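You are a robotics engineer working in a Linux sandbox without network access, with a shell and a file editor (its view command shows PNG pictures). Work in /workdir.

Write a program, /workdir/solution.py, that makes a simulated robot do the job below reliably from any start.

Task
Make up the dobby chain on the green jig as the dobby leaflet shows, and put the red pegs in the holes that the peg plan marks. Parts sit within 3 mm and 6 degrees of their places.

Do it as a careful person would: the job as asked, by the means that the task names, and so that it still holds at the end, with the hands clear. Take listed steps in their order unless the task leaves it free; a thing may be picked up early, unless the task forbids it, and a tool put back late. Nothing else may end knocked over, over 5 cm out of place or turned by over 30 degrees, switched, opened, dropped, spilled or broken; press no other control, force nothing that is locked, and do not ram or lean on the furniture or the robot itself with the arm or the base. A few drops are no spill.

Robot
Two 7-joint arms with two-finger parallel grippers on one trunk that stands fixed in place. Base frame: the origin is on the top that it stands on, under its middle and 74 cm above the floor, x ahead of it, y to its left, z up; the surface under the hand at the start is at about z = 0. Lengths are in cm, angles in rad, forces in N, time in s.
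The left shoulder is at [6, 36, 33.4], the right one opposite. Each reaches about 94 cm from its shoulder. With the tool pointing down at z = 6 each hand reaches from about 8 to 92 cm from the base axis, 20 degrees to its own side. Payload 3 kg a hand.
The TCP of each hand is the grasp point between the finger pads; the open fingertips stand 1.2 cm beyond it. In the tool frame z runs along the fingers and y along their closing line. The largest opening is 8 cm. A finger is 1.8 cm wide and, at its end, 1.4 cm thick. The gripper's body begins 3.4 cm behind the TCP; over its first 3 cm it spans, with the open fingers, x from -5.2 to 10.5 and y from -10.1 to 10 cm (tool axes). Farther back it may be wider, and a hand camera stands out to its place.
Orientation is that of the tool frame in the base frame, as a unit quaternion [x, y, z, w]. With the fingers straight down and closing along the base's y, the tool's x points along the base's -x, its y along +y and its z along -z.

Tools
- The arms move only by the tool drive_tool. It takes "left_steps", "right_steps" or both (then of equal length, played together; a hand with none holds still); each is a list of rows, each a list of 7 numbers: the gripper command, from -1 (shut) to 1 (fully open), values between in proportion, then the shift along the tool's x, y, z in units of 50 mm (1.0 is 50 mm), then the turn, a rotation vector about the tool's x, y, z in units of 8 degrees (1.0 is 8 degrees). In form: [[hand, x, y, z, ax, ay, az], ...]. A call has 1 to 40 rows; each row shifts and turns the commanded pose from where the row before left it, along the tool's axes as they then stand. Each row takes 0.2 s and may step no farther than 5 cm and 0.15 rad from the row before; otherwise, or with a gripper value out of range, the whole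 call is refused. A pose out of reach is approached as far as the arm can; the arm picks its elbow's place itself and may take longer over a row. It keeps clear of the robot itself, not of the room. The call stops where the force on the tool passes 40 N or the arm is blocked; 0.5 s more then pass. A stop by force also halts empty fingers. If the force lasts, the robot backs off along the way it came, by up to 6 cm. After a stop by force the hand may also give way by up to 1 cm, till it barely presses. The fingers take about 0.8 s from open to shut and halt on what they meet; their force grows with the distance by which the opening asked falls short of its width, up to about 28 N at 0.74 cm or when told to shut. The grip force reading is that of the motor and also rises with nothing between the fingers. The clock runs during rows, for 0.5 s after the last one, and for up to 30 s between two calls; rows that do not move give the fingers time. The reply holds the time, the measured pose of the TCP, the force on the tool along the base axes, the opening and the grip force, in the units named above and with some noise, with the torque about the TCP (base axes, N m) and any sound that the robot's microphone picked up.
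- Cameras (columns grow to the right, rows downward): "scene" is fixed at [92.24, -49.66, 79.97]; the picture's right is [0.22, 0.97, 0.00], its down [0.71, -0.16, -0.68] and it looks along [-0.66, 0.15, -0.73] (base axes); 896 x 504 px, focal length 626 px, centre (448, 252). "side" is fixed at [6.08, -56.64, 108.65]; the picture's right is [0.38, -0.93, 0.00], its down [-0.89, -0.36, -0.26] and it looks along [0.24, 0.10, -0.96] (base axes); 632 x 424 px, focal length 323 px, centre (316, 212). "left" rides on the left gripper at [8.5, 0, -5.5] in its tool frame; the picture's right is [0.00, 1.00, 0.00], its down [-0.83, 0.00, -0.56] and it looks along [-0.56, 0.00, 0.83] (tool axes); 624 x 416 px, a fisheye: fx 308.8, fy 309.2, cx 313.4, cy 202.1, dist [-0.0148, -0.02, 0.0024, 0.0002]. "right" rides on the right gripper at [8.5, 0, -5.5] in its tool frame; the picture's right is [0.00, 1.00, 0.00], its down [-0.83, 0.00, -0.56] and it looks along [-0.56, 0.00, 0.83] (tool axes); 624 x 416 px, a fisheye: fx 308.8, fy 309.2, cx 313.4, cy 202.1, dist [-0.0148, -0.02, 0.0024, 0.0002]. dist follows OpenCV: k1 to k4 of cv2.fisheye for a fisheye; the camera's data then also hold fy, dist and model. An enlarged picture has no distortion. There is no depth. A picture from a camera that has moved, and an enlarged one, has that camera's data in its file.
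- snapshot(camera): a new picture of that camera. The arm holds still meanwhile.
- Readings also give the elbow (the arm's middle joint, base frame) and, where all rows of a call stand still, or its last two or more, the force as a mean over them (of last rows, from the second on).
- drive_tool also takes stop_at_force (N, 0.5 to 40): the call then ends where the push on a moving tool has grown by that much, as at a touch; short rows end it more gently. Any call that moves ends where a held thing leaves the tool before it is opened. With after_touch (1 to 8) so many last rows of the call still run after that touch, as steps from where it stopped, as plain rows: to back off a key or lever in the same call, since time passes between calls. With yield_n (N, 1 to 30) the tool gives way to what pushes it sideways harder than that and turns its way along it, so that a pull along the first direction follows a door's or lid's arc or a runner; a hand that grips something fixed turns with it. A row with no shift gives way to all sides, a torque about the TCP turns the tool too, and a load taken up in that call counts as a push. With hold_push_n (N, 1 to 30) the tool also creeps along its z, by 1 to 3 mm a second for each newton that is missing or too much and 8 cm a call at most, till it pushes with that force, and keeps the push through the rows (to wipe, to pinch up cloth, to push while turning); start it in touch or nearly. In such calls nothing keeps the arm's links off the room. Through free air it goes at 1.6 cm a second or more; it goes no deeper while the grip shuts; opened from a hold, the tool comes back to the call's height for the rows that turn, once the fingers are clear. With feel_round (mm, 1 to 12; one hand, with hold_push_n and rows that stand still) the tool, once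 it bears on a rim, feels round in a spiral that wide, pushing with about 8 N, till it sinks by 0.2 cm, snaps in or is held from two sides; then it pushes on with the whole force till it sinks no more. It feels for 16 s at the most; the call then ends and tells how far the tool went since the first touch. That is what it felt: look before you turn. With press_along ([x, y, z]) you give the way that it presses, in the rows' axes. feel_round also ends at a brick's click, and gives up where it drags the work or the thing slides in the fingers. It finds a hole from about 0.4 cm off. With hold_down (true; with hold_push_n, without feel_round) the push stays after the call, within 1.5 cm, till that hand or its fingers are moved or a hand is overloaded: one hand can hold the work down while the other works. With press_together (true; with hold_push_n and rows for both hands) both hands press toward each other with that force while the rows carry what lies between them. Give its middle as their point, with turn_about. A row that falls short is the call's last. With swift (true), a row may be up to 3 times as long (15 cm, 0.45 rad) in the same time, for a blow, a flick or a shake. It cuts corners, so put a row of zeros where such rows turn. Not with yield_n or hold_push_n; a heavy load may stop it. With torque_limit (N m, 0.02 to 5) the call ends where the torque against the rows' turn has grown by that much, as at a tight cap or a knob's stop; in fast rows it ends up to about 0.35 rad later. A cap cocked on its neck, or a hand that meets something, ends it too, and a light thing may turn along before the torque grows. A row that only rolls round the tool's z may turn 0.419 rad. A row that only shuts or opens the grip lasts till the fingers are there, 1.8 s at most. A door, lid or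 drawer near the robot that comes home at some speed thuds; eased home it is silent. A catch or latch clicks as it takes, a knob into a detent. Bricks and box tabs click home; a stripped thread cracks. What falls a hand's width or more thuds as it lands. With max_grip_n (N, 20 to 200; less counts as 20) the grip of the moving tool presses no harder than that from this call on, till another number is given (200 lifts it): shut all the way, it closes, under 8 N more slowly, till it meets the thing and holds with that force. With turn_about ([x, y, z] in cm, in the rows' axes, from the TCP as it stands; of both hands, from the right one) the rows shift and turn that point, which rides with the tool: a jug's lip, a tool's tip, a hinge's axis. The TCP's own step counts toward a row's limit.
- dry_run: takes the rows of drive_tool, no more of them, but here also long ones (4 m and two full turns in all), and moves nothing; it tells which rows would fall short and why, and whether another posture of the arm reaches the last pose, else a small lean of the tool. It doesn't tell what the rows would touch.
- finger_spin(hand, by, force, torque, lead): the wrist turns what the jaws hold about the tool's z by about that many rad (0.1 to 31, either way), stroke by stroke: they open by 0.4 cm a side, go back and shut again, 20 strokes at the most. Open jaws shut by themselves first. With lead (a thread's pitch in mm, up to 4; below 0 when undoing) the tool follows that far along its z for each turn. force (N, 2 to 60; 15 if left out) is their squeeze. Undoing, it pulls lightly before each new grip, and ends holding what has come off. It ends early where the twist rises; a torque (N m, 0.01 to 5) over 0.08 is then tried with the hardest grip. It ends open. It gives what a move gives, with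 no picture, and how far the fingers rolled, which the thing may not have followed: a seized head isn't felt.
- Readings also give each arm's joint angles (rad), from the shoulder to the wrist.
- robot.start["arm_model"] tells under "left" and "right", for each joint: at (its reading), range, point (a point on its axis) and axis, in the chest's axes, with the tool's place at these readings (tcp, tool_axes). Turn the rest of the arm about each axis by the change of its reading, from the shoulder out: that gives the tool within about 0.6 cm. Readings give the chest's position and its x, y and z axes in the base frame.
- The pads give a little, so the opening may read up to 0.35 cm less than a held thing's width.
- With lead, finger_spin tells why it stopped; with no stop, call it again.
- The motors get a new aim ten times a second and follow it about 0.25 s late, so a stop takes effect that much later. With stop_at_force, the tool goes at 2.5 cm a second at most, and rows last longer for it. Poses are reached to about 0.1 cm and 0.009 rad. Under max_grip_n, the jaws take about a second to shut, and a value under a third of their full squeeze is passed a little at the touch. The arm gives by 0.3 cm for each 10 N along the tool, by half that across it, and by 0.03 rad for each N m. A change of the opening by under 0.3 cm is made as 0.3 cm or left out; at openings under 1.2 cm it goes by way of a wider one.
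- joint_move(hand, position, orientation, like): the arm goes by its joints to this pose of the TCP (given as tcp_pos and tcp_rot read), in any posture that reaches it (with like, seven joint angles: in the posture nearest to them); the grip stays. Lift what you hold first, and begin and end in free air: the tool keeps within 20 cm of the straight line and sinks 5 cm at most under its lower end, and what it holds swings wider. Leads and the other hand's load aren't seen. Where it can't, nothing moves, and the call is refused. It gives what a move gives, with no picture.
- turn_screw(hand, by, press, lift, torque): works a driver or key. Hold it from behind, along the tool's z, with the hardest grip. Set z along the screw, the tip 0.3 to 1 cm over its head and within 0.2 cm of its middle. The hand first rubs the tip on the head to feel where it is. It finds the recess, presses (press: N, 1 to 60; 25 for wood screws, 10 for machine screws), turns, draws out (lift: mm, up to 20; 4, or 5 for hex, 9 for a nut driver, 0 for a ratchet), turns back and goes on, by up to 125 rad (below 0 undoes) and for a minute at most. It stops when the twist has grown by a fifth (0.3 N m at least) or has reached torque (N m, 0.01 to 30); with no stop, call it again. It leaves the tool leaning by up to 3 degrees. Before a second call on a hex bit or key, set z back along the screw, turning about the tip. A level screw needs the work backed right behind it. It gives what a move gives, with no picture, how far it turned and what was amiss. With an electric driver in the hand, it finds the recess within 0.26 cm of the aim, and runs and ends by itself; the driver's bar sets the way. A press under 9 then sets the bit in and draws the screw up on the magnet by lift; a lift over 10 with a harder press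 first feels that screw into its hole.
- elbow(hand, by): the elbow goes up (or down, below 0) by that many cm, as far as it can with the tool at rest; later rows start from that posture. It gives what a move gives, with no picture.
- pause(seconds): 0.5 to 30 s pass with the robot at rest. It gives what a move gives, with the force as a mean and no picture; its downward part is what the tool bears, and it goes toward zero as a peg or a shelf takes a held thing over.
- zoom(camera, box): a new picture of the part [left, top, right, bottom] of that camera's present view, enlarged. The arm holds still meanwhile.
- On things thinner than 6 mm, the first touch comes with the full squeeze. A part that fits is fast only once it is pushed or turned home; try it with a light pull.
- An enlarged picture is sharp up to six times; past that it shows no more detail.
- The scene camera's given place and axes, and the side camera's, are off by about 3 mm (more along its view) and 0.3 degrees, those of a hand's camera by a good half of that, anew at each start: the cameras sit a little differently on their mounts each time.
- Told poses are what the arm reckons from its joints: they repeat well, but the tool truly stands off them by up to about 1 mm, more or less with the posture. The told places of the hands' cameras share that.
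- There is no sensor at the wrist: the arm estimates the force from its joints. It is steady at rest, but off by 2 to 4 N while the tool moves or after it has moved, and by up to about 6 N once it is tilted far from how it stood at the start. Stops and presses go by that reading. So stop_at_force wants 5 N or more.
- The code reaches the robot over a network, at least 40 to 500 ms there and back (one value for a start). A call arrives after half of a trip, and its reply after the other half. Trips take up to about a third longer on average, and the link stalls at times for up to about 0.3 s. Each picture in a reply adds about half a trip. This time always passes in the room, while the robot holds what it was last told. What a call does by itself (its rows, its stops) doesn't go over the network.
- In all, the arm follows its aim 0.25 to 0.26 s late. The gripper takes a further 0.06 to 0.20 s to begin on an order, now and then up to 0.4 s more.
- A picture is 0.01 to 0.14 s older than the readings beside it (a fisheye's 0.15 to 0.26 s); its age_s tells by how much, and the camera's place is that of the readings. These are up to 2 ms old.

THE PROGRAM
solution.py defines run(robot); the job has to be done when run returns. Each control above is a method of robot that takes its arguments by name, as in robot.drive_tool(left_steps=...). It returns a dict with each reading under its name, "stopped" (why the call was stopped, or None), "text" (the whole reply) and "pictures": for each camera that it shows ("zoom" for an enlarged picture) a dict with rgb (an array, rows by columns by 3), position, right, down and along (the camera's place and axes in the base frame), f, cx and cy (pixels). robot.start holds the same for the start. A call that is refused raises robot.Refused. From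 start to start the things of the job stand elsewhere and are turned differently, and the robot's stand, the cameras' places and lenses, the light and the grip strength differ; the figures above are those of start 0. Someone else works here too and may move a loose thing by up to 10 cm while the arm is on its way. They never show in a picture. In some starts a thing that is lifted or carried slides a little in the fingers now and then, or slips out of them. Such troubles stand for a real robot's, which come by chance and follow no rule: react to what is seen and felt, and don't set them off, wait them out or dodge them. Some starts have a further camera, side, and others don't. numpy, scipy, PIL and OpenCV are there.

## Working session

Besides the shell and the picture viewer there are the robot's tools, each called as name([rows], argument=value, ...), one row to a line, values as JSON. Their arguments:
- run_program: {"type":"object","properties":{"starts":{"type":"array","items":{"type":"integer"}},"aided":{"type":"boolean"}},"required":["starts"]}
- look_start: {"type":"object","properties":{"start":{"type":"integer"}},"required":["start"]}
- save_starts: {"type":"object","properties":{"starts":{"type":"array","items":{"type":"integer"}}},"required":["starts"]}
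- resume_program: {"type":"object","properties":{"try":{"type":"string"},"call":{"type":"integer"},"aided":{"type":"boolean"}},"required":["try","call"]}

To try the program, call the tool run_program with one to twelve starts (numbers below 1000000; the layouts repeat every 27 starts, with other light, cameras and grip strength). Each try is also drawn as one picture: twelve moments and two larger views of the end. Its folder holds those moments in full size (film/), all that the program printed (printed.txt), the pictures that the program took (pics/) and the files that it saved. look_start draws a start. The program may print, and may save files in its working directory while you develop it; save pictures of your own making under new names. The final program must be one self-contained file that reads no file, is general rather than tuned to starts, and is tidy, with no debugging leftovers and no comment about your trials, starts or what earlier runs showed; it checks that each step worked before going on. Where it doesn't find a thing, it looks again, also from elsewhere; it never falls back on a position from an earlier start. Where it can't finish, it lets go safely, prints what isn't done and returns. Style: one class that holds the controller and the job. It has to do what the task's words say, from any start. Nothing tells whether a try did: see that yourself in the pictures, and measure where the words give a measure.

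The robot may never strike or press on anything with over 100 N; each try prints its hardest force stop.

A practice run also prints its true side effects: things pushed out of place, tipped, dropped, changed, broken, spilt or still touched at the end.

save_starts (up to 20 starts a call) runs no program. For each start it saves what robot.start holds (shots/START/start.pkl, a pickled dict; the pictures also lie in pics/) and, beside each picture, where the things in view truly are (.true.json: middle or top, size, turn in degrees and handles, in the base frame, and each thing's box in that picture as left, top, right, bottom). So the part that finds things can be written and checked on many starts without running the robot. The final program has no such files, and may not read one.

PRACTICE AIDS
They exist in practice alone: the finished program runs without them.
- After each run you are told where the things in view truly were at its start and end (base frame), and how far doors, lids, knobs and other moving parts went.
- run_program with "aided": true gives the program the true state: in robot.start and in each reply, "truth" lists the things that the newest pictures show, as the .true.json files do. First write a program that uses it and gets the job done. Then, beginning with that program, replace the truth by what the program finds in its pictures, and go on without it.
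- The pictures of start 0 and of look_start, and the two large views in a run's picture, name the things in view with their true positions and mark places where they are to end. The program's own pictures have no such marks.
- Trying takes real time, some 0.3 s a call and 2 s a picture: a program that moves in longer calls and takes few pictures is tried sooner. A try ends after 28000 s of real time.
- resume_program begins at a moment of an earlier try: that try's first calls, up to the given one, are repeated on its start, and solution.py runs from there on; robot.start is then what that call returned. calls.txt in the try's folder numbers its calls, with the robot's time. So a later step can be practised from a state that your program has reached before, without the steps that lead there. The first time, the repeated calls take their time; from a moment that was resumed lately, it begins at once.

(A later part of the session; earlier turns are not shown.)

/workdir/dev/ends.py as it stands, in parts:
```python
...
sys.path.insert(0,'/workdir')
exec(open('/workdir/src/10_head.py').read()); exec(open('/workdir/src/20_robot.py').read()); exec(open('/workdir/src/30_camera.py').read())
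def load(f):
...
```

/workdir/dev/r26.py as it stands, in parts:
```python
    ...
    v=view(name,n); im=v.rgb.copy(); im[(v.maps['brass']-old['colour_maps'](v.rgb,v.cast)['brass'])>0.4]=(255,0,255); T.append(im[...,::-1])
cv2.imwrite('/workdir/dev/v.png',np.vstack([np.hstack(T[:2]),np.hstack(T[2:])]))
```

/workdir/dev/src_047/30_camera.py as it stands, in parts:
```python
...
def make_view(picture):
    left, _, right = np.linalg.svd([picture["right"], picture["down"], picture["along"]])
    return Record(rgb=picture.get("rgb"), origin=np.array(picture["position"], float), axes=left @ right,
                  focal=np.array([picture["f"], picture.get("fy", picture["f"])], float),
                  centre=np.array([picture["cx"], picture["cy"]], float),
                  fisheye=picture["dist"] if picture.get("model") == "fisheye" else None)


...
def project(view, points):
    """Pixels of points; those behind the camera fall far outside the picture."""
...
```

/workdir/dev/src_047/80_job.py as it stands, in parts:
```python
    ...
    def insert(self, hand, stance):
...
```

View /workdir/runs/048_start152/film.png

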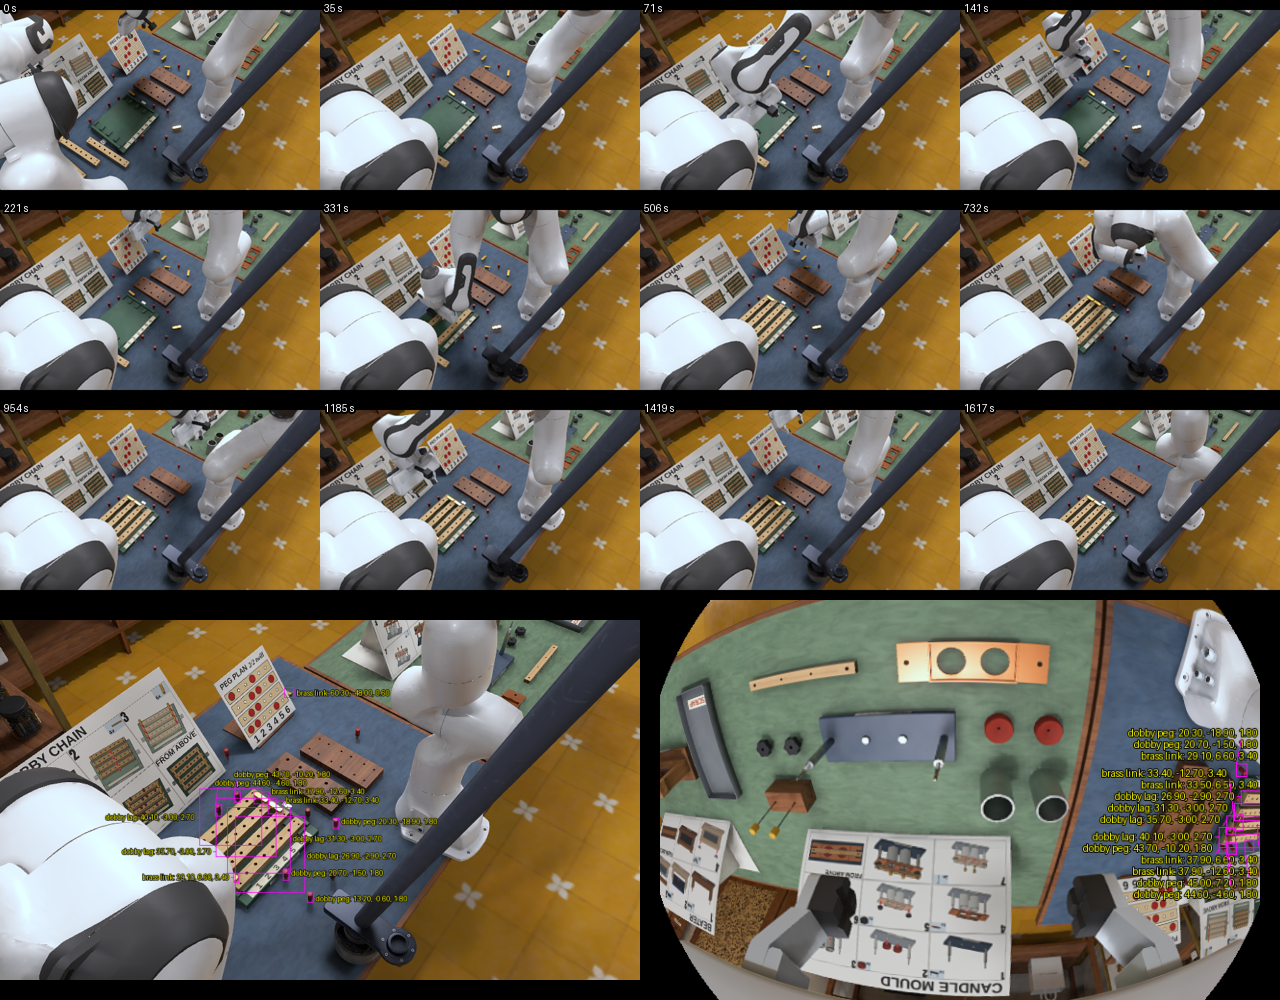

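```bash
cd /workdir && cat src/80_job.py
```

```text
    # ------------------------------------------------------------ handling a part

    def holds(self, hand):
        return self.load[hand] is not None and self.width(hand) > 0.5

    def must(self, hand, goal, step=2.5, **guard):
        if not self.line(hand, goal, step, **guard):
            raise RuntimeError(f"the {hand} hand was stopped on its way")

    def approach(self, hand, over, step=2.5, **guard):
        """Go to a pose over the work and note the way back."""
        self.way_out[hand] = [self.tool(hand)]
        self.must(hand, over, step, **guard)
        self.way_out[hand].insert(0, over)

    def back_off(self, hand):
        """Leave the work along the way that the hand came."""
        while self.way_out[hand]:
            self.line(hand, self.way_out[hand].pop(0), 1.5)

    def grip(self, hand, kind, pose, width):
        """Shut the fingers on a part that is believed to be at this pose."""
        self.set_fingers(hand, 0.0)
        if not -0.25 < self.width(hand) - width < 0.35:
            found = self.width(hand)
            self.set_fingers(hand, min(max(found, width) + 0.6, 8.0))
            raise RuntimeError(f"the {hand} hand closed on {found:.1f} cm instead of a {kind}")
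        self.load[hand] = Record(kind=kind, pose=inverse(pose) @ self.tool(hand), width=width, penalty=0.0)

    def release(self, hand, slack):
        self.set_fingers(hand, min(self.width(hand) + slack, 8.0))
        self.load[hand] = None

    def held(self, hand):
        return self.tool(hand) @ inverse(self.load[hand].pose)

    def gauge(self, hand, view=None):
        """Check that the part is still held, and measure in a picture how it sits in the fingers."""
        load = self.load[hand]
        if view is None:
            view = self.picture(hand, *(() if load.kind == "lag" else (self.held(hand)[:3, 3], 3.5)))
        if not self.holds(hand):
            raise RuntimeError(f"a {load.kind} slipped out of the {hand} hand")
        found = held_part(view, self.tool(hand), load)
        if found is not None:
            load.pose = inverse(found) @ self.tool(hand)

    def pick(self, part, stance):
        hand, kind = stance.hand, part.kind
        self.travel(hand, stance.posture)
        self.open_wide(hand)
        view = self.picture(hand, *(() if kind == "lag" else (part.pose[:3, 3], 5)))
        found = match([view], kind, part.pose, (0.4, 0.4, 0, 0, 0, 5), (0.8, 0.3, 0.15), self.obstacles(but=[part])[1:])
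        if found.quality < (0.17 if kind == "link" else 0.3):
            raise RuntimeError(f"a {kind} is no longer where it was seen")
        moved_by = found.pose @ inverse(part.pose)
        tool, over = moved_by @ stance.tool, moved_by @ stance.over
        self.set_fingers(hand, stance.opening + stance.gap)
        self.approach(hand, over)
        self.must(hand, tool, 0.4, stop_at_force=8)
        self.grip(hand, kind, tool @ stance.skew @ inverse(tool) @ found.pose, stance.grasp.width)
        self.forget(part)
        self.back_off(hand)
        self.gauge(hand)

    def push(self, part, stance):
        """Draw a part along with a fingertip or the held lag, pressing lightly where that has come down on it."""
        hand = stance.hand
        self.setbacks.insert(0, (hand, stance.tool))
        self.travel(hand, stance.posture)
        if self.load[hand]:
            self.gauge(hand)
        else:
            self.open_wide(hand)
        self.approach(hand, stance.over, 1.5, stop_at_force=10)
        self.line(hand, stance.tool, 0.2, stop_at_force=6)
        start = shift(z=-0.12 * bool(self.reading["stopped"])) @ self.tool(hand)
        self.line(hand, start)
        self.line(hand, shift(*stance.draw) @ start, 0.4, stop_at_force=12)
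        self.way_out[hand][0] = shift(z=3.8) @ self.tool(hand)
        self.back_off(hand)
        part.pose, part.certain = shift(*0.6 * stance.draw) @ part.pose, False
        if self.load[hand]:
            self.rest(hand)
        self.inspect(part, 2 + 0.55 * np.linalg.norm(stance.draw))

    def hand_over(self, giver, meeting):
        taker, load = OTHER[giver], self.load[giver]
        self.travel(giver, meeting.offer)
        planned = self.held(giver)
        self.gauge(giver)
        way, spin = difference(planned, self.held(giver))
        if np.linalg.norm(way) > 0.5 or np.linalg.norm(spin) > 0.2:
            return giver
        self.set_fingers(taker, meeting.grasp.width + 1.2)
        self.travel(taker, meeting.wait, alone=False)
        tool = self.held(giver) @ meeting.grasp.pose
        self.way_out[taker] = [tool @ shift(z=-STAND_OFF)]
        self.must(taker, tool @ shift(z=-3))
        self.must(taker, tool, 0.4, stop_at_force=8)
        self.grip(taker, load.kind, self.held(giver), meeting.grasp.width)
        self.way_out[taker], self.way_out[giver] = [], [self.tool(giver) @ shift(z=-STAND_OFF)]
        self.release(giver, 1.0)
        self.back_off(giver)
        self.travel(giver, PARKED, alone=False)
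        self.gauge(taker)
        return taker

    def sight(self, hand, place, target):
        """Where the held part has to end, from one picture of it and of its place.

        The target stands as it is where the picture shows too little of the holes.
        """
        kind = place.kind
        view = self.picture(hand, *(() if kind == "lag" else ((self.held(hand) + target)[:3, 3] / 2, 5.5)))
        self.gauge(hand, view)
        boxes = body(*[part for part in self.parts if part.kind != "lag"]) + moved(self.held(hand), BODIES[kind])
        planned, seen = [], []
        for slot, spot in place.holes:
            lag = fit([view], slot, LAG_TOP, (0.3, 0.3, 0.1, 0, 0, 0.4), (0.9, 0.4, 0.2, 0.08), boxes)
            if lag.count > 40 and lag.quality < 0.2:
                raise RuntimeError("a lag is not to be seen in its slot")
            if lag.count > 20 and lag.quality > 0.35:
                planned.append(carry(slot, [spot])[0])
                seen.append(carry(lag.pose, [spot])[0])
        if seen:
            yaw = np.arcsin(np.cross(unit(planned[-1] - planned[0]), unit(seen[-1] - seen[0]))[2])
            target = shift(*np.mean(seen, 0) - np.mean(planned, 0)) @ place.pose @ turn("z", np.degrees(yaw))
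        return aligned(kind, target, self.held(hand))

    def insert(self, hand, stance):
        place, load = stance.place, self.load[hand]
        kind, depth = place.kind, SEAT_DEPTH[place.kind]
        self.travel(hand, stance.posture)
        target = self.sight(hand, place, place.pose)
        way, spin = difference(stance.tool, target @ load.pose)
        if np.linalg.norm(way) > 0.8 or np.linalg.norm(spin) > 0.2:
            return False
        self.approach(hand, shift(z=3.8) @ target @ load.pose)
        for _ in range(3):
            self.must(hand, shift(z=depth + 0.6) @ target @ load.pose, 0.5, stop_at_force=10)
            target = self.sight(hand, place, target)
            self.line(hand, shift(z=depth + 0.2) @ target @ load.pose, 0.2, stop_at_force=8)
            self.line(hand, shift(z=-0.3) @ target @ load.pose, 0.2, stop_at_force=8)
            if self.held(hand)[2, 3] - target[2, 3] > 0.4 * depth:
                self.call("drive_tool", **{f"{hand}_steps": [[-1, 0, 0, 0, 0, 0, 0]] * 4}, hold_push_n=8, feel_round=4,
                          press_along=(-self.tool(hand)[2, :3]).tolist())
            if self.held(hand)[2, 3] - target[2, 3] < 0.4 * depth:
                break
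        else:
            raise RuntimeError(f"a {kind} would not go into its place")
        self.way_out[hand][0] = shift(z=3.8) @ self.tool(hand)
        self.release(hand, 0.4 if kind == "lag" else 0.55)
        self.back_off(hand)
        self.set_fingers(hand, 8.0)
        views, boxes = [self.picture(hand, *(() if kind == "lag" else (target[:3, 3], 4)))], self.obstacles()[1:]
        found = match(views, kind, target, (0.15, 0.15, 0.15, 0, 0, 1), (0.6, 0.25, 0.12), boxes)
        sure = found.quality > 0.32 and sits_in(place, found.pose) and not toppled(views, kind, found.pose, boxes)
        part = Record(kind=kind, pose=place.pose, place=place if sure else None, certain=sure)
        self.parts.append(part)
        if not sure:
            self.inspect(part, 3.0)
        if not part.place:
            raise RuntimeError(f"a {kind} does not sit in its place")
        return True

    def rest(self, hand):
        """Lay the held part on a clear spot of the table and look how it has come to lie."""
        load, stance = self.load[hand], self.choose_rest(hand)
        tips = carry(stance.tool, finger_balls(stance.opening)[:, :3])[:, 2].min()
        self.travel(hand, stance.posture)
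        self.approach(hand, stance.over, 1.0, stop_at_force=10)
        self.line(hand, shift(z=max(-0.15, 0.15 - tips)) @ stance.tool, 0.25, stop_at_force=6)
        pose = settled(load.kind, self.held(hand), self.supports())
        part = Record(kind=load.kind, pose=pose, place=None, certain=False)
        self.release(hand, 1.0)
        self.back_off(hand)
        self.parts.append(part)
        self.inspect(part, 3.0)

    def deliver(self, hand):
        """Seat the held part, by way of the other hand where its grasp won't do, or rest it for a new grasp."""
        for _ in range(5):
            load, self.known = self.load[hand], {}
            seat = self.way_on(hand, load.kind, load, "seat")
            meeting = None if seat else self.way_on(hand, load.kind, load, "pass")
            if meeting:
                hand = self.hand_over(hand, meeting)
            elif not seat:
                break
            elif self.insert(hand, seat):
                return
        self.rest(hand)

    # ------------------------------------------------------------ the job

    def clear_hands(self):
        """Come away from the work and put down whatever the hands hold."""
        for hand in HANDS:
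            if self.load[hand] and not self.holds(hand):
                self.release(hand, 1.2)
            self.back_off(hand)
        for hand in HANDS:
            if self.load[hand]:
                self.rest(hand)

    def let_go(self, hand):
        """The last resort: lower a held part as far as the hand and arm stay clear, and open."""
        start, posture = self.tool(hand), self.posture(hand)
        for tool in between(start, shift(z=-lowest(self.load[hand].kind, self.held(hand))) @ start, 30):
            posture = follow(hand, posture, tool)
            if not (clearance(tool, hand_balls(self.width(hand) + 1), self.obstacles()) > 0
                    and np.isfinite(posture).all() and self.room(hand, posture, PALM_BALLS, close=True) > 0):
                break
            self.way_out[hand] = [tool, start]
        if self.way_out[hand]:
            self.line(hand, self.way_out[hand].pop(0), 0.3, stop_at_force=6)
        self.release(hand, 1.0)

    def prepare(self):
        for hand in HANDS:
            tool = self.tool(hand)
            if tool[0, 3] > 30 and tool[2, 3] < 38 and not self.cast:
                self.line(hand, shift(-4, 0, 42 - tool[2, 3]) @ tool, 4)
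        for hand in reversed(HANDS):
            if hand not in self.cast:
                self.calibrate(hand)
        self.jig = self.locate_jig()

    def move(self, part, stance, finish):
        """Pick a part and finish with it; a grasp that comes to grief is shunned from then on."""
        self.setbacks.append((stance.hand, stance.tool))
        part.certain = False
        self.pick(part, stance)
        finish(stance.hand)
        self.setbacks.pop()

    def set_aside(self, part):
        """Move a part to a clear spot of the table; tells whether it could be taken hold of."""
        self.known = {}
        stance = self.plan_pick(part, "rest", self.obstacles(but=[part]))
        if stance:
            self.move(part, stance, self.rest)
        return stance is not None

    def nudge(self, part, on_top):
        """Draw a part out with a fingertip; tells whether there was a way to."""
        if on_top and part.kind == "link" and part.pose[2, 2] < -0.5:
            return False
        boxes = self.obstacles(but=[part])
        stance = self.cheapest(HANDS, part.kind, nudge_options(part.kind, part.pose, boxes, on_top), boxes)
        if stance:
            self.push(part, stance)
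        return stance is not None

    def take_out(self, part, within):
        """Take a lag near a part out of the chain again; tells whether that was done."""
        stack = self.lightest_stack(part, within)
        return bool(stack) and all(self.set_aside(other) for other in stack)

    def rake(self, part):
        """Sweep a part out with the end of a lag, if need be one from the chain; tells whether that was done."""
        def onward(hand, grasp):
            return self.plan_rake(hand, grasp, part, strokes)

        def sweep_out(hand):
            stance = onward(hand, self.load[hand])
            if not stance:
                raise RuntimeError("the lag is held in a way that won't do for raking")
            self.push(part, stance)

        small = [other for other in self.loose("link", "peg") if other is not part]
        strokes = rake_strokes(part.kind, part.pose, self.obstacles(but=self.loose(*KINDS)),
                               body(*small))
        if part.kind == "lag" or not strokes or not any(onward(*pair) for pair in product(HANDS, RAKE_GRASPS)):
            return False
        if not self.loose("lag"):
            self.take_out(part, np.inf)
        for lag in self.loose("lag"):
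            stance = self.plan_pick(lag, "rest", self.obstacles(but=[lag]), onward)
            if stance:
                self.move(lag, stance, sweep_out)
                return True
        return False

    def loosen(self, part):
        """Clear the ground round a part that is hard to reach and try one remedy; tells whether there was one.

        A remedy that has brought no gain at this spot lets the others go first. Where none can be
        tried, the chain is taken apart from the near side.
        """
        def times_in_vain(name):
            return sum(tried == name and np.linalg.norm((pose - part.pose)[:2, 3]) < 3 for tried, pose in self.in_vain)

        remedies = {"push": lambda: self.nudge(part, False), "drag": lambda: self.nudge(part, True),
                    "rake": lambda: self.rake(part), "make room": lambda: self.take_out(part, 2)}
        for other in self.loose("link", "peg"):
            if other is not part and clearance(other.pose, PART_BALLS[other.kind], body(part)) < 3.5:
                self.set_aside(other)
        for name in sorted(remedies, key=times_in_vain):
            before = self.leeway_of(part)
            self.in_vain.append((name, part.pose))
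            if remedies[name]():
                if not any(other is part for other in self.parts):
                    raise RuntimeError(f"a {part.kind} got out of sight")
                if self.leeway_of(part) > before + 0.2:
                    self.in_vain.pop()
                return True
        return any(self.take_out(part, within) for within in (6, 10, 14))

    def dislodge(self, part, needed=lambda part: True):
        """Set a part aside, loosening it first for as long as that is needed; tells whether that worked."""
        for _ in range(9):
            if not needed(part) or self.set_aside(part):
                return True
            if not self.loosen(part):
                break
        return False

    def make_chain(self):
        """Fill the open places in the leaflet's order: lags, links, pegs."""
        for part in self.loose(*KINDS):
            if part.certain and self.failures(part) % 3 == 2:
                self.setbacks.append((None, part.pose))
                self.loosen(part)
            if part.certain:
                self.dislodge(part, self.stranded)
        for _ in range(2 * sum(self.missing().values()) + 2):
            if not self.missing():
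                break
            kind = next(iter(self.missing()))
            if not self.loose(kind):
                raise RuntimeError(f"no loose {kind} is to be seen")
            plan = self.next_pick(kind)
            if plan:
                (part, stance), before = plan, self.missing()
                self.move(part, stance, self.deliver)
                if self.missing() == before:
                    self.let_downs.append(stance.grasp)
            elif not any(self.dislodge(part) for part in self.loose(kind)):
                raise RuntimeError(f"no way was found to take hold of a {kind}")

    def missing(self):
        return {kind: len(self.open_places(kind)) for kind in KINDS if self.open_places(kind)}

    def work(self):
        """Survey and build in turns, till a survey finds the chain complete or nothing helps."""
        troubles = RuntimeError, ValueError, self.robot.Refused
        fewest, patience = np.inf, 0
        while patience < 8:
            patience += 1
            try:
                self.clear_hands()
                if self.jig is None:
                    self.prepare()
                self.survey(8 if self.places and len(self.parts) < len(self.places) else 0)
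                if not self.missing():
                    break
                if sum(self.missing().values()) < fewest:
                    fewest, patience = sum(self.missing().values()), 0
                self.make_chain()
            except troubles as trouble:
                print(f"Setback: {trouble}.")
        for last in (False, True):
            try:
                for hand in HANDS:
                    if last and self.load[hand]:
                        self.let_go(hand)
                self.clear_hands()
                for hand in (self.active, OTHER[self.active]):
                    self.travel(hand, PARKED, alone=False)
                break
            except troubles as trouble:
                print(f"Setback while parking: {trouble}.")
        if not self.places:
            print("Not done: the chain was not begun.")
        elif self.missing():
            print("Not done, still to be placed:", ", ".join(f"{n} {kind}(s)" for kind, n in self.missing().items()))
        else:
            print("The chain is made up and pegged.")


def run(robot):
    DobbyChain(robot).work()
```

```bash
cd /workdir && cat src/70_planning.py
```

```text
    # ------------------------------------------------------------ choosing how to move a part

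    def stance(self, hand, kind, option, boxes):
        """A tool option with the way in to it and a posture to start from, or None."""
        tool, bulk = option.tool, laden(kind, option.grasp)
        if not len(postures_for(hand, tool)):
            return None
        over = shift(z=3.8) @ tool
        rise = max(HOVER_HEIGHT - (carry(over, bulk[:, :3])[:, 2] - bulk[:, 3]).min(), 2.5)
        drawn = between(tool, shift(*option.draw) @ tool, 4 if option.draw.any() else 1)
        balls = hand_balls(option.opening)
        slants = [np.zeros(2), unit((self.jig - tool)[:2, 3]), 1.3 * unit(from_column(tool[:3, 3]))]
        for slant in slants + ([-unit(tool[:2, 2])] if tool[2, 2] > -0.97 else []):
            hover = shift(*rise * slant, rise) @ over
            path = np.concatenate([between(hover, over, 3), between(over, tool, 3)[1:2], drawn[1:]])
            if clearance(path, balls, boxes).min() < 0:
                continue
            starts = self.free_postures(hand, hover, bulk)
            starts = postures = np.vstack([starts[:3], starts[3::len(starts) // 6 + 1]])
            for pose in (*path[1:3], *drawn):
                postures = follow(hand, postures, pose)
                reached = np.isfinite(postures[:, 0])
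                if reached.any():
                    reached[reached] = self.room(hand, postures[reached], PALM_BALLS, close=True,
                                                 opening=min(option.opening + 1, 8)) > 0
                starts, postures = starts[reached], postures[reached]
            if len(starts):
                strain = np.maximum(awkwardness(starts), awkwardness(postures))
                return Record(**vars(option), hand=hand, over=over, posture=starts[strain.argmin()],
                              strain=0.5 * strain.min())
        return None

    def cheapest(self, hands, kind, options, boxes, onward=None):
        """The best stance among the options; onward prices what follows it, None meaning no way."""
        def guess(hand, option):
            shunned = sum(failed == hand and np.abs(tool - option.tool)[:3, :3].max() < 0.3
                          and np.abs(tool - option.tool).max() < 1.5 for failed, tool in self.setbacks)
            shunned += sum(grasp is option.grasp for grasp in self.let_downs)
            return (option.cost + option.grasp.penalty + reach_cost(hand, option.tool)
                    + 0.3 * (hand != self.active) + 3 * shunned)

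        found, barred = [], set()
        ranked = sorted(((guess(*pair), *pair) for pair in product(hands, options)), key=lambda entry: entry[0])
        for price, hand, option in ranked[:500]:
            if len(found) >= 5 or any(price > best.price - 1.0 for best in found):
                break
            stance = (hand, id(option.grasp)) not in barred and self.stance(hand, kind, option, boxes)
            if stance:
                rest = onward(hand, option.grasp) if onward else Record(price=0.0)
                if rest is None:
                    barred.add((hand, id(option.grasp)))
                else:
                    stance.price = price + stance.strain + rest.price
                    found.append(stance)
        return min(found, key=lambda best: best.price, default=None)

    def way_on(self, hand, kind, grasp, way):
        """The plan for going on in one of the WAYS with a part held like this, or None."""
        key = hand, id(grasp), way
            planner = {"seat": self.plan_seat, "pass": self.plan_pass, "rest": self.plan_rest}[way]
            self.known[key] = planner(hand, kind, grasp)

    def plan_seat(self, hand, kind, grasp):
        places = self.open_places(kind)
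        boxes = self.obstacles(but=[part for part in self.loose(kind) if not (self.load[hand] and self.on_jig(part))])
        options = placings(kind, grasp, np.reshape([place.pose for place in places], (-1, 4, 4)), boxes)
        for option in options:
            option.place = places[option.number]
        return self.cheapest([hand], kind, options, boxes)

    def rest_options(self, kind, grasp, rests):
        poses, costs = clear_poses(kind, rests, self.jig, self.obstacles()[1:])
        options = placings(kind, grasp, poses, self.obstacles())
        for option in options:
            option.cost += costs[option.number]
        return options

    def plan_rest(self, hand, kind, grasp):
        return self.cheapest([hand], kind, self.rest_options(kind, grasp, TABLE_RESTS[kind]), self.obstacles())

    def choose_rest(self, hand):
        """How to lay the held part on the table so that it is most easily brought from there to its place.

        Where the grasp allows none of its ways to rest, it goes down as it hangs from the upright hand.
        """
        load, boxes, self.known = self.load[hand], self.obstacles(), {}
        kind, hanging = load.kind, DOWN @ inverse(load.pose)
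        for rests in (TABLE_RESTS[kind], [shift(z=max(-lowest(kind, hanging), FINGER_TIP + 0.2)) @ hanging]):
            options, stances = self.rest_options(kind, load, rests), []
            while len(stances) < 10 and (stance := self.cheapest([hand], kind, options, boxes)):
                lying = Record(kind=kind, pose=stance.tool @ inverse(load.pose))
                if self.plan_pick(lying, "seat", boxes):
                    return stance
                passing = self.plan_pick(lying, "pass", boxes)
                stance.price += (passing.price if passing else 30) + self.random.uniform(0, 3)
                stances.append(stance)
                options = [option for option in options if option.number != stance.number]
            if stances:
                return min(stances, key=lambda stance: stance.price)
        raise RuntimeError(f"no spot was found to lay a {kind} on")

    def plan_rake(self, hand, grasp, part, strokes):
        boxes = self.obstacles(but=[part] + self.loose("lag"))
        options = placings("lag", grasp, np.array([stroke.pose for stroke in strokes]), boxes)
        for option in options:
            option.draw, option.cost = strokes[option.number].draw, option.cost + strokes[option.number].cost
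        return self.cheapest([hand], "lag", options, boxes)

    def plan_pass(self, giver, kind, held):
        for grasp in GRASPS[kind]:
            tools = second_grasps(kind, held, grasp) if grasp.pose[2, 2] < -0.5 else ()
            rest = len(tools) and self.way_on(OTHER[giver], kind, grasp, "seat")
            for taken in tools if rest else ():
                meeting = self.meeting(giver, kind, held, taken)
                if meeting:
                    meeting.grasp = Record(pose=taken, width=grasp.width)
                    meeting.price = grasp.penalty + rest.price
                    return meeting
        return None

    def meeting(self, giver, kind, held, taken):
        """Postures of both arms from which a part can pass from one to the other, or None."""
        taker, bulk = OTHER[giver], laden(kind, held)
        spots = [(36, np.clip(self.jig[1, 3] + side, -14, 20), z) for side, z in ((24, 24), (-24, 24), (24, 34))]
        for pose in meeting_poses(giver, held.pose, taken, spots):
            giving, taking = pose @ held.pose, pose @ taken
            for offer in self.free_postures(giver, giving, bulk)[:1]:
                arm = whole_arm(giver, offer, bulk)
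                for wait in self.free_postures(taker, taking @ shift(z=-STAND_OFF), COARSE_HAND, arm)[:1]:
                    take, leave = follow(taker, wait, taking), follow(giver, offer, giving @ shift(z=-STAND_OFF))
                    strain = awkwardness(np.vstack([offer, wait, take, leave]))
                    if np.all(strain < 4) and min(
                            self.room(taker, take, COARSE_HAND, arm[:len(ARM_BALLS)], close=True),
                            self.room(giver, offer, COARSE_HAND, whole_arm(taker, take)[:len(ARM_BALLS)], close=True),
                            self.room(giver, leave, COARSE_HAND, whole_arm(taker, take), close=True)) > 0:
                        return Record(offer=offer, wait=wait)
        return None

    def plan_pick(self, part, way, boxes, onward=None):
        """How to take a part so as to go on in one of the WAYS, or with whatever onward prices."""
        grasps = [grasp for grasp in GRASPS[part.kind] if way != "seat" or grasp.pose[2, 2] < -0.5]
        best = None
        for most in (np.zeros(5), WRIGGLES[way]):
            if best is None or best.gap < 0.4:
                options = [option for grasp in grasps for option in takings(part.kind, grasp, part.pose, boxes, most)]
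                best = self.cheapest(HANDS, part.kind, options, boxes,
                                     onward or (lambda hand, grasp: self.way_on(hand, part.kind, grasp, way)))
        return best

    def chain_to_come(self, kinds):
        return body(*[place for kind in kinds for place in self.open_places(kind)])

    def loose(self, *kinds):
        return [part for part in self.parts if part.kind in kinds and not part.place]

    def on_jig(self, part):
        return part.pose[2, 3] > 2 and box_distance(part.pose[None, :3, 3], moved(self.jig, BODIES["jig"][:1]))[0] < 4

    def leeway_of(self, part):
        foot = np.r_[part.pose[:2, 3], lowest(part.kind, part.pose) + 0.4]
        return leeway(foot[None], self.obstacles(but=self.loose(*KINDS)))[0]

    def stranded(self, part):
        """Whether a loose part is in the way of the growing chain, or is or would be put out of reach."""
        earlier, middle = KINDS[:KINDS.index(part.kind)], part.pose[None, :3, 3]
        if box_distance(middle, moved(self.jig, BODIES["jig"][:1]))[0] > 11 and self.leeway_of(part) > 3:
            return False
        if self.on_jig(part) and self.chain_to_come(earlier):
            return True
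        self.known = {}
        soon = self.obstacles(but=[part] + self.loose(*earlier)) + self.chain_to_come(earlier)
        late = self.obstacles(but=self.loose(*KINDS)) + self.chain_to_come([*earlier, part.kind])
        return not self.plan_pick(part, "seat", soon) and (self.on_jig(part) or not self.plan_pick(part, "rest", late))

    def lightest_stack(self, part, within):
        """The seated lag so near to a part that is the least work to take out, after all that sits in it."""
        stacks = [[other for kind in ("peg", "link") for other in self.parts if other.kind == kind and other.place
                   and any(slot is lag.place.pose for slot, _ in other.place.holes)] + [lag]
                  for lag in self.parts if lag.kind == "lag" and lag.place
                  and box_distance(part.pose[None, :3, 3], body(lag))[0] < within]
        return min(stacks, key=len, default=[])

    def failures(self, part):
        return sum(np.linalg.norm((tool - part.pose)[:2, 3]) < 2.5 for _, tool in self.setbacks)

    def next_pick(self, kind):
        """The loose part to take next and how, or None.

        What lies on the jig or has to be reached over it goes first, then parts that need a slanted or
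        endwise grasp while there is still room round their places; hemmed-in parts and hand-overs wait.
        """
        def turn_of(plan):
            part, stance = plan
            urgent = clearance(stance.tool, PALM_BALLS, self.chain_to_come([kind])) < 0.5
            return (stance.cost - 0.7 * stance.grasp.penalty + 0.3 * (stance.hand != self.active)
                    - 10 * self.on_jig(part) - 6 * urgent + 3 * self.failures(part) + 8 * (not part.certain))

        self.known = {}
        for way in WAYS:
            plans = [(part, self.plan_pick(part, way, self.obstacles(but=[part]))) for part in self.loose(kind)]
            plans = [plan for plan in plans if plan[1]]
            if plans:
                return min(plans, key=turn_of)
        return None
```

```bash
cd /workdir && cat > dev/spot.py <<'EOF'
# spot.py RUN x y [half] [from] [to]: the pictures of a plain try that show a spot -> dev/v.png
import sys,glob,json,os,re,numpy as np,cv2
sys.path.insert(0,'/workdir')
exec(open('/workdir/src/10_head.py').read()); exec(open('/workdir/src/20_robot.py').read()); exec(open('/workdir/src/30_camera.py').read())
def load(f):
    d=json.load(open(f)); d['rgb']=cv2.imread(f[:-4]+'png'); return make_view(d)
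run=sys.argv[1]; x,y=map(float,sys.argv[2:4]); half=float(sys.argv[4]); lo=int(sys.argv[5]); hi=int(sys.argv[6])
num=lambda f:int(os.path.basename(f).split('_')[0])
fs=sorted(glob.glob(f'/workdir/runs/{run}/pics/*.json'),key=num)
tiles=[]
for f in fs:
    if not lo<=num(f)<=hi or re.search('scene|side',f): continue
    v=load(f); p=np.array([x,y,0.5]); d=np.linalg.norm(p-v.origin)
    if d>48 or (p-v.origin)@v.axes[2]<0.5*d: continue
    uv=project(v,p[None])[0]; h,w=v.rgb.shape[:2]
    if not(20<uv[0]<w-20 and 20<uv[1]<h-20): continue
    e=project(v,(p+v.axes[0]*half)[None])[0]; r=max(int(np.linalg.norm(e-uv)),20)
    im=cv2.getRectSubPix(v.rgb,(2*r,2*r),tuple(map(float,uv))); im=cv2.resize(im,(256,256),interpolation=cv2.INTER_CUBIC)
    cv2.putText(im,os.path.basename(f)[:-5],(4,16),0,0.5,(0,255,255),2); tiles.append(im)
print(len(tiles))
if len(tiles)>20: tiles=[tiles[int(i)] for i in np.linspace(0,len(tiles)-1,20)]
tiles+=[0*tiles[0]]*(-len(tiles)%5)
cv2.imwrite('/workdir/dev/v.png',np.vstack([np.hstack(tiles[i:i+5]) for i in range(0,len(tiles),5)]))
EOF
python3 dev/spot.py 048_start152 56 -48 12 0 900
```

```text
33
```

View /workdir/dev/v.png

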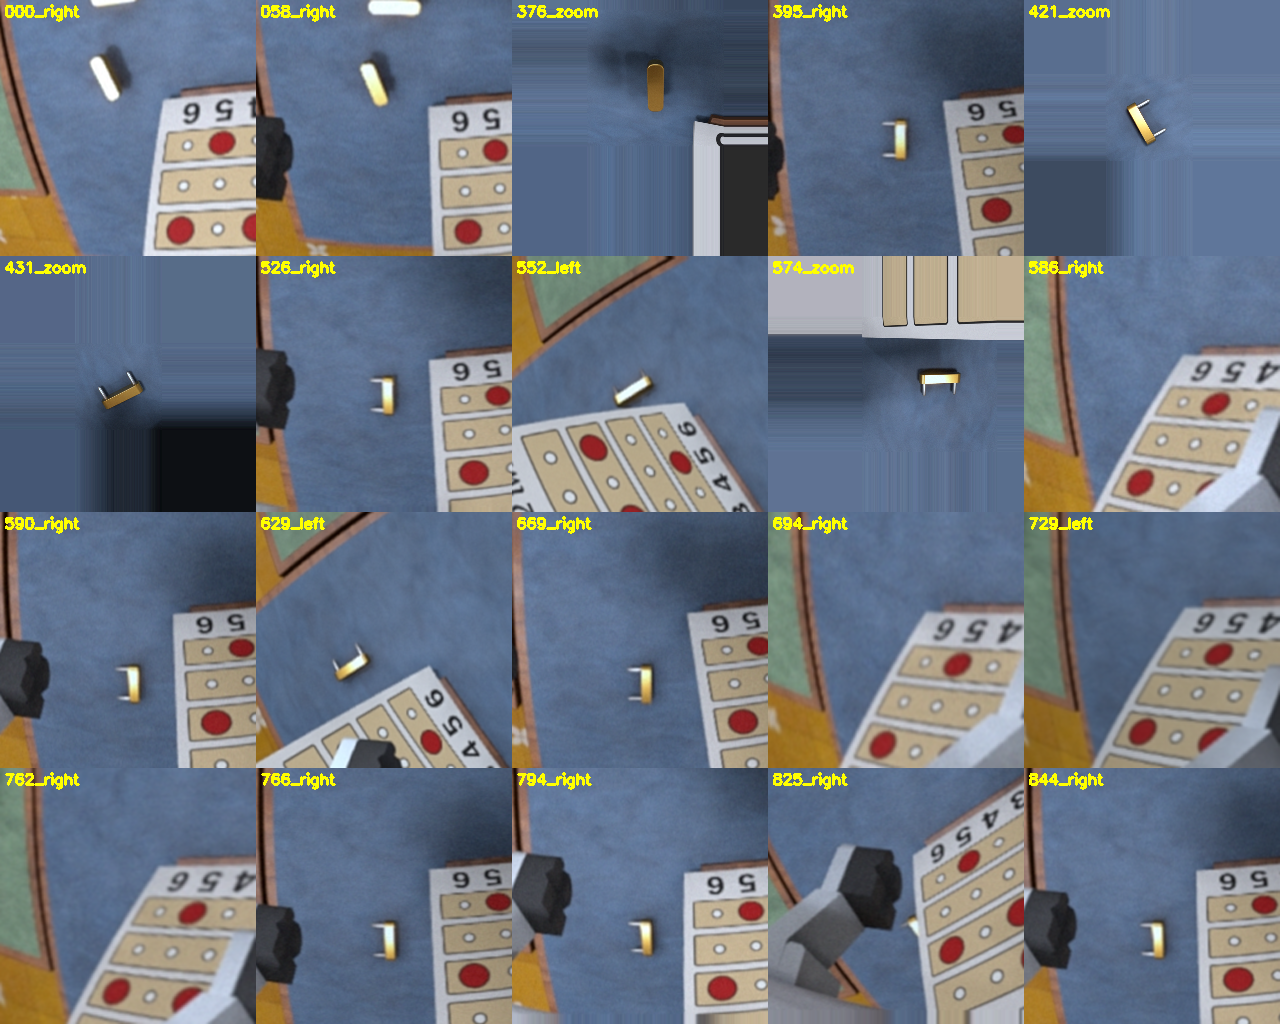

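```bash
cd /workdir && cat src/65_seeing.py
```

```text
    # ------------------------------------------------------------ looking

    def raw_picture(self, hand, point=None, radius=None):
        """A picture from a hand at rest, enlarged to this radius round a point if one is given."""
        self.call("pause", seconds=0.5)
        if point is None:
            self.lens[hand] = self.call("snapshot", camera=hand)["pictures"][hand]
            return make_view(self.lens[hand])
        lens, camera = make_view(self.lens[hand]), self.tool(hand) @ CAMERA_MOUNT
        lens.origin, lens.axes = camera[:3, 3], camera[:3, :3].T
        size = np.array(lens.rgb.shape[1::-1])
        half = np.clip(lens.focal[0] * radius / np.linalg.norm(point - lens.origin), 52, 170)
        centre = np.clip(project(lens, point), half + 1, size - half - 1)
        corners = np.r_[centre - half, centre + half].round().astype(int).tolist()
        return make_view(self.call("zoom", camera=hand, box=corners)["pictures"]["zoom"])

    def develop(self, hand, view, tool):
        view.origin = view.origin - tool[:3, :3] @ self.camera_error[hand]
        view.smooth = cv2.GaussianBlur(view.rgb.astype(np.float32), (0, 0), 0.7)
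        view.maps = colour_maps(view.rgb, self.cast[hand])
        view.blocks = hand_blocks(tool, self.width(hand))
        view.balls = np.vstack([whole_arm(OTHER[hand], self.posture(OTHER[hand])),
                                whole_arm(hand, self.posture(hand))[:24]])
        return view

    def picture(self, hand, point=None, radius=None):
        view = self.raw_picture(hand, point, radius)
        return self.develop(hand, view, self.tool(hand))

    def face(self, point, distance, leans=(0, 15, 30), sides=range(0, 360, 45), heading=0, hands=None):
        """Point the camera of whichever hand gets there easily at a spot; returns that hand."""
        point = np.array(point, float)
        tools = camera_poses(point, distance, leans, sides, heading)
        for some, hand in product((tools[:5], tools[5:]), hands or (self.active, OTHER[self.active])):
            for tool in some:
                for posture in self.free_postures(hand, tool, COARSE_HAND)[:1]:
                    arms = np.vstack([whole_arm(OTHER[hand], PARKED), whole_arm(hand, posture)[:len(ARM_BALLS)]])
                    blind = hidden((tool @ CAMERA_MOUNT)[:3, 3], point[None], FIXTURES[1:], arms)[0]
                    if awkwardness(posture)[0] < 2.5 and not blind and self.reach(hand, posture):
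                        self.open_wide(hand)
                        return hand
        return None

    def views_of(self, *aims):
        """Pictures for aims of a point, a distance, an enlargement's radius and perhaps leans, sides and heading."""
        views = []
        for point, distance, radius, *bearing in aims:
            hand = self.face(point, distance, *bearing)
            if hand:
                views.append(self.picture(hand, np.array(point) if radius else None, radius))
        return views

    def calibrate(self, hand):
        """Learn a camera's colour cast from the table and its place from the finger pads."""
        shots = []
        for x, y in ((26, 0), (26, -12), (30, -24)):
            if self.face(carry(MIRROR[hand], [(x, y, 0)])[0], 36, hands=[hand]):
                shots.append((self.raw_picture(hand), self.tool(hand)))
        if not shots:
            raise RuntimeError(f"the {hand} camera can't be brought over the table")
        self.cast[hand] = np.median([table_hue(view.rgb) for view, _ in shots], 0)
        for view, tool in shots:
            self.develop(hand, view, tool)
            view.origin, view.axes = carry(inverse(tool), [view.origin])[0], view.axes @ tool[:3, :3]
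            view.blocks = view.balls = ()
        pads = fit([view for view, _ in shots], np.eye(4), PADS, (0.3, 0.3, 0.3, 0, 0, 0), (0.6, 0.25, 0.12))
        if pads.quality > 0.35:
            self.camera_error[hand] = pads.pose[:3, 3] - PAD_OFFSET[hand] * X

    def locate_jig(self):
        """The jig's pose, as a mean from two opposite headings, in which the camera's own error cancels."""
        for y in (-22, 10, -45):
            rough, poses = find_jig(self.views_of(((30, y, 0), 60, None))), []
            for heading in (90, -90) if rough is not None else ():
                top, bearing = rough[:3, 3] + (0, 0, 1.8), ((0, 15, 30), range(0, 360, 45), heading)
                views = self.views_of((top, 30, None, *bearing), (top, 30, 15, *bearing))
                found = fit(views, rough, MODELS["jig"], (1, 1, 0, 0, 0, 3), (1.5, 0.5, 0.2))
                if found.quality > 0.27:
                    poses.append(found.pose)
            if poses:
                return between(poses[0], poses[-1], 3)[1]
        raise RuntimeError("the green jig was not found")

    def read_plan(self, plan):
        middle = carry(plan, PLAN_MARKS).mean(0)
        front = yaw_of(plan) + 180
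        for distance, side in ((34, 0), (40, 15), (30, -15)):
            for view in self.views_of((middle, distance, 14, (50, 40, 30), (front + side, front - 20, front + 20))):
                found = fit([view], plan, MODELS["plan"], (0.5, 0.5, 0, 0, 0, 2), (1.0, 0.4))
                marks = read_marks(view, found.pose)
                if marks is not None:
                    return marks
        raise RuntimeError("the peg plan could not be read")

    def obstacles(self, but=()):
        """Boxes for the table and everything on it but some parts."""
        parts = [part for part in self.parts if not any(part is other for other in but)]
        return FIXTURES + self.tall + self.low + body(*parts)

    def supports(self):
        lags = [b for part in self.parts if part.kind == "lag" for b in moved(part.pose, [box(np.eye(4), LAG_HALF)])
                if abs(part.pose[2, 2]) > 0.9]
        return [b for b in self.low if b.half[:2].min() > 1.05] + lags

    def blind_spot_views(self, views, xs, ys):
        """Further pictures, of what these views leave unseen within some limits."""
        grid = chart(views, xs, ys, 1.0, FIXTURES[1:] + self.tall)
        blind = (sum(grid.weights) < 0.5) & (box_distance(grid.points + (0, 0, 2), FIXTURES[1:] + self.tall) > 1)
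        more = []
        for _ in range(10):
            if not blind.any():
                break
            spot = grid.points.reshape(-1, 3)[np.argmax(blind * ndimage.uniform_filter(1.0 * blind, 7))]
            blind &= np.linalg.norm(grid.points - spot, axis=-1) > 5
            for view in self.views_of((spot + (0, 0, 1), 32, None, (0, 15, 30, 42))):
                blind &= chart([view], xs, ys, 1.0, FIXTURES[1:] + self.tall).weights[0] < 0.3
                more.append(view)
        return more

    def survey(self, margin):
        """Look over the table, so much beyond the usual, and list the parts on it and in the chain."""
        x, y = self.jig[:2, 3]
        spots = carry(self.jig, np.c_[SURVEY_SPOTS, np.zeros(len(SURVEY_SPOTS))])
        spots[:, :2] += self.random.uniform(-3, 3, 2)
        views = self.views_of(*[(spot, 34, None) for spot in spots])
        cards = find_cards(views, self.jig)
        if len(cards) == len(CARD_SIZES):
            self.tall = [b for name, pose in cards.items() for b in moved(pose, BODIES[name])] + neighbours(y)
        xs, ys = (max(x - 31 - margin, REAR_EDGE), x + 19 + margin), (y - 53 - margin, y + 46 + margin)
        views += self.blind_spot_views(views, xs, ys)
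        self.low = moved(self.jig, BODIES["jig"])
        self.low += [b for pose in find_racks(views, self.jig) for b in moved(pose, BODIES["rack"])]
        if not self.places:
            if "plan" not in cards:
                raise RuntimeError("the peg plan was not found")
            self.places = chain_places(self.jig, self.read_plan(cards["plan"]))
        doubted = [part for part in self.parts if not part.certain]
        spares = doubted + self.take_stock(views, (REAR_EDGE, xs[1] + 10), np.add(ys, (-4, 6)))
        for part in [part for part in self.parts if not part.certain]:
            self.inspect(part)
        for part in spares:
            lacking = sum(other.certain for other in self.loose(part.kind)) < len(self.open_places(part.kind))
            if lacking and not self.listed_twice(part):
                self.parts.append(part)
                self.inspect(part)

    def take_stock(self, views, xs, ys):
        """List the parts that these views show within some limits; returns the next best guesses."""
        known, self.parts, spares = [part for part in self.parts if part.certain], [], []
        for kind in KINDS:
            places = [place for place in self.places if place.kind == kind]
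            boxes, supports = self.obstacles()[1:], self.supports()
            grid = chart(views, xs, ys, 0.3 if kind == "lag" else 0.2, boxes, supports)
            label = moved(self.jig, [block((-11.4, -8.6), (-10.5, 10.5), (-1, 3))] if kind == "link" else [])
            poses = [place.pose for place in places] + resting_poses(grid, kind, len(places) + 10, label)
            reaches = (1.5, 0.7, 0.3) if kind == "lag" else (0.7, 0.3)
            matches = [match(facing(views, pose, boxes), kind, pose, (0.5, 0.5, 0.15, 0, 0, 8), reaches, boxes)
                       for pose in poses]
            for found in matches:
                found.part = next((part for part in known if part.kind == kind and unmoved(part, found.pose)), None)
                found.quality *= 1.5 if found.part else 1
            for rank, found in enumerate(distinct(kind, matches, len(places) + 2, 0.22, self.tall)):
                plain = (kind != "link" and found.quality > 0.45 and found.pose[2, 2] > 0.9
                         and lowest(kind, found.pose) < 0.3)
                fresh = Record(kind=kind, pose=settled(kind, found.pose, supports), place=None, certain=plain)
                (self.parts if rank < len(places) else spares).append(found.part or fresh)
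        return spares

    def inspect(self, part, stray=2.0):
        """Look closely, from three sides, at how a part lies; forget it if it isn't there within stray."""
        kind, (x, y, z) = part.kind, part.pose[:3, 3]
        distance, radius = (30, 11 + stray) if kind == "lag" else (22, 2 + stray)
        views = self.views_of(*[((x, y, z), distance, radius, *bearing) for bearing in (
            ((0, 15, 30),), ((32, 20), (90, 45, 135)), ((32, 20), (-90, -45, -135)))])
        boxes = self.obstacles(but=[part])[1:]
        span = radius + 1
        supports = [b for b in self.supports() if not np.allclose(b.pose, part.pose)]
        grid = chart(views, (x - span, x + span), (y - span, y + span), 0.2, boxes, supports)
        poses = [part.pose] + [pose for pose in resting_poses(grid, kind, 2) if np.hypot(*pose[:2, 3] - (x, y)) < stray]
        level = ranked_matches(views, kind, poses, (0.5, 0.5, 0.1, 0, 0, 12), boxes)
        askew = leaning_matches(views, kind, level, boxes)
        corners = np.vstack([each.corners for each in MODELS[kind]])
        for found in level + askew:
            sunk = box_distance(carry(found.pose, corners), boxes).min() < -0.5
            if sunk and not any(sits_in(place, found.pose) for place in self.open_places(kind)):
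                found.quality *= 0.75
            if toppled(views, kind, found.pose, boxes):
                found.quality *= 0.3
        for found in askew:
            propped = clearance(found.pose, PART_BALLS[kind], boxes) < 0.3 and lowest(kind, found.pose) > -0.3
            found.quality *= 0.85 * propped
        best = distinct(kind, level + askew, 1, 0.3, self.tall)
        if best:
            part.pose, part.certain = settled(kind, best[0].pose, supports), best[0].quality > 0.4
            part.place = next((place for place in self.open_places(kind) if sits_in(place, part.pose)), None)
        if not best or self.listed_twice(part):
            self.forget(part)

    def listed_twice(self, part):
        """Whether another part of its kind is listed where this one is."""
        others = body(*[other for other in self.parts if other.kind == part.kind and other is not part])
        return box_distance(middle_of(part.kind, part.pose), others)[0] < 0.1

    def forget(self, part):
        self.parts = [other for other in self.parts if other is not part]

    def open_places(self, kind):
        return [place for place in self.places
                if place.kind == kind and not any(part.place is place for part in self.parts)]
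```

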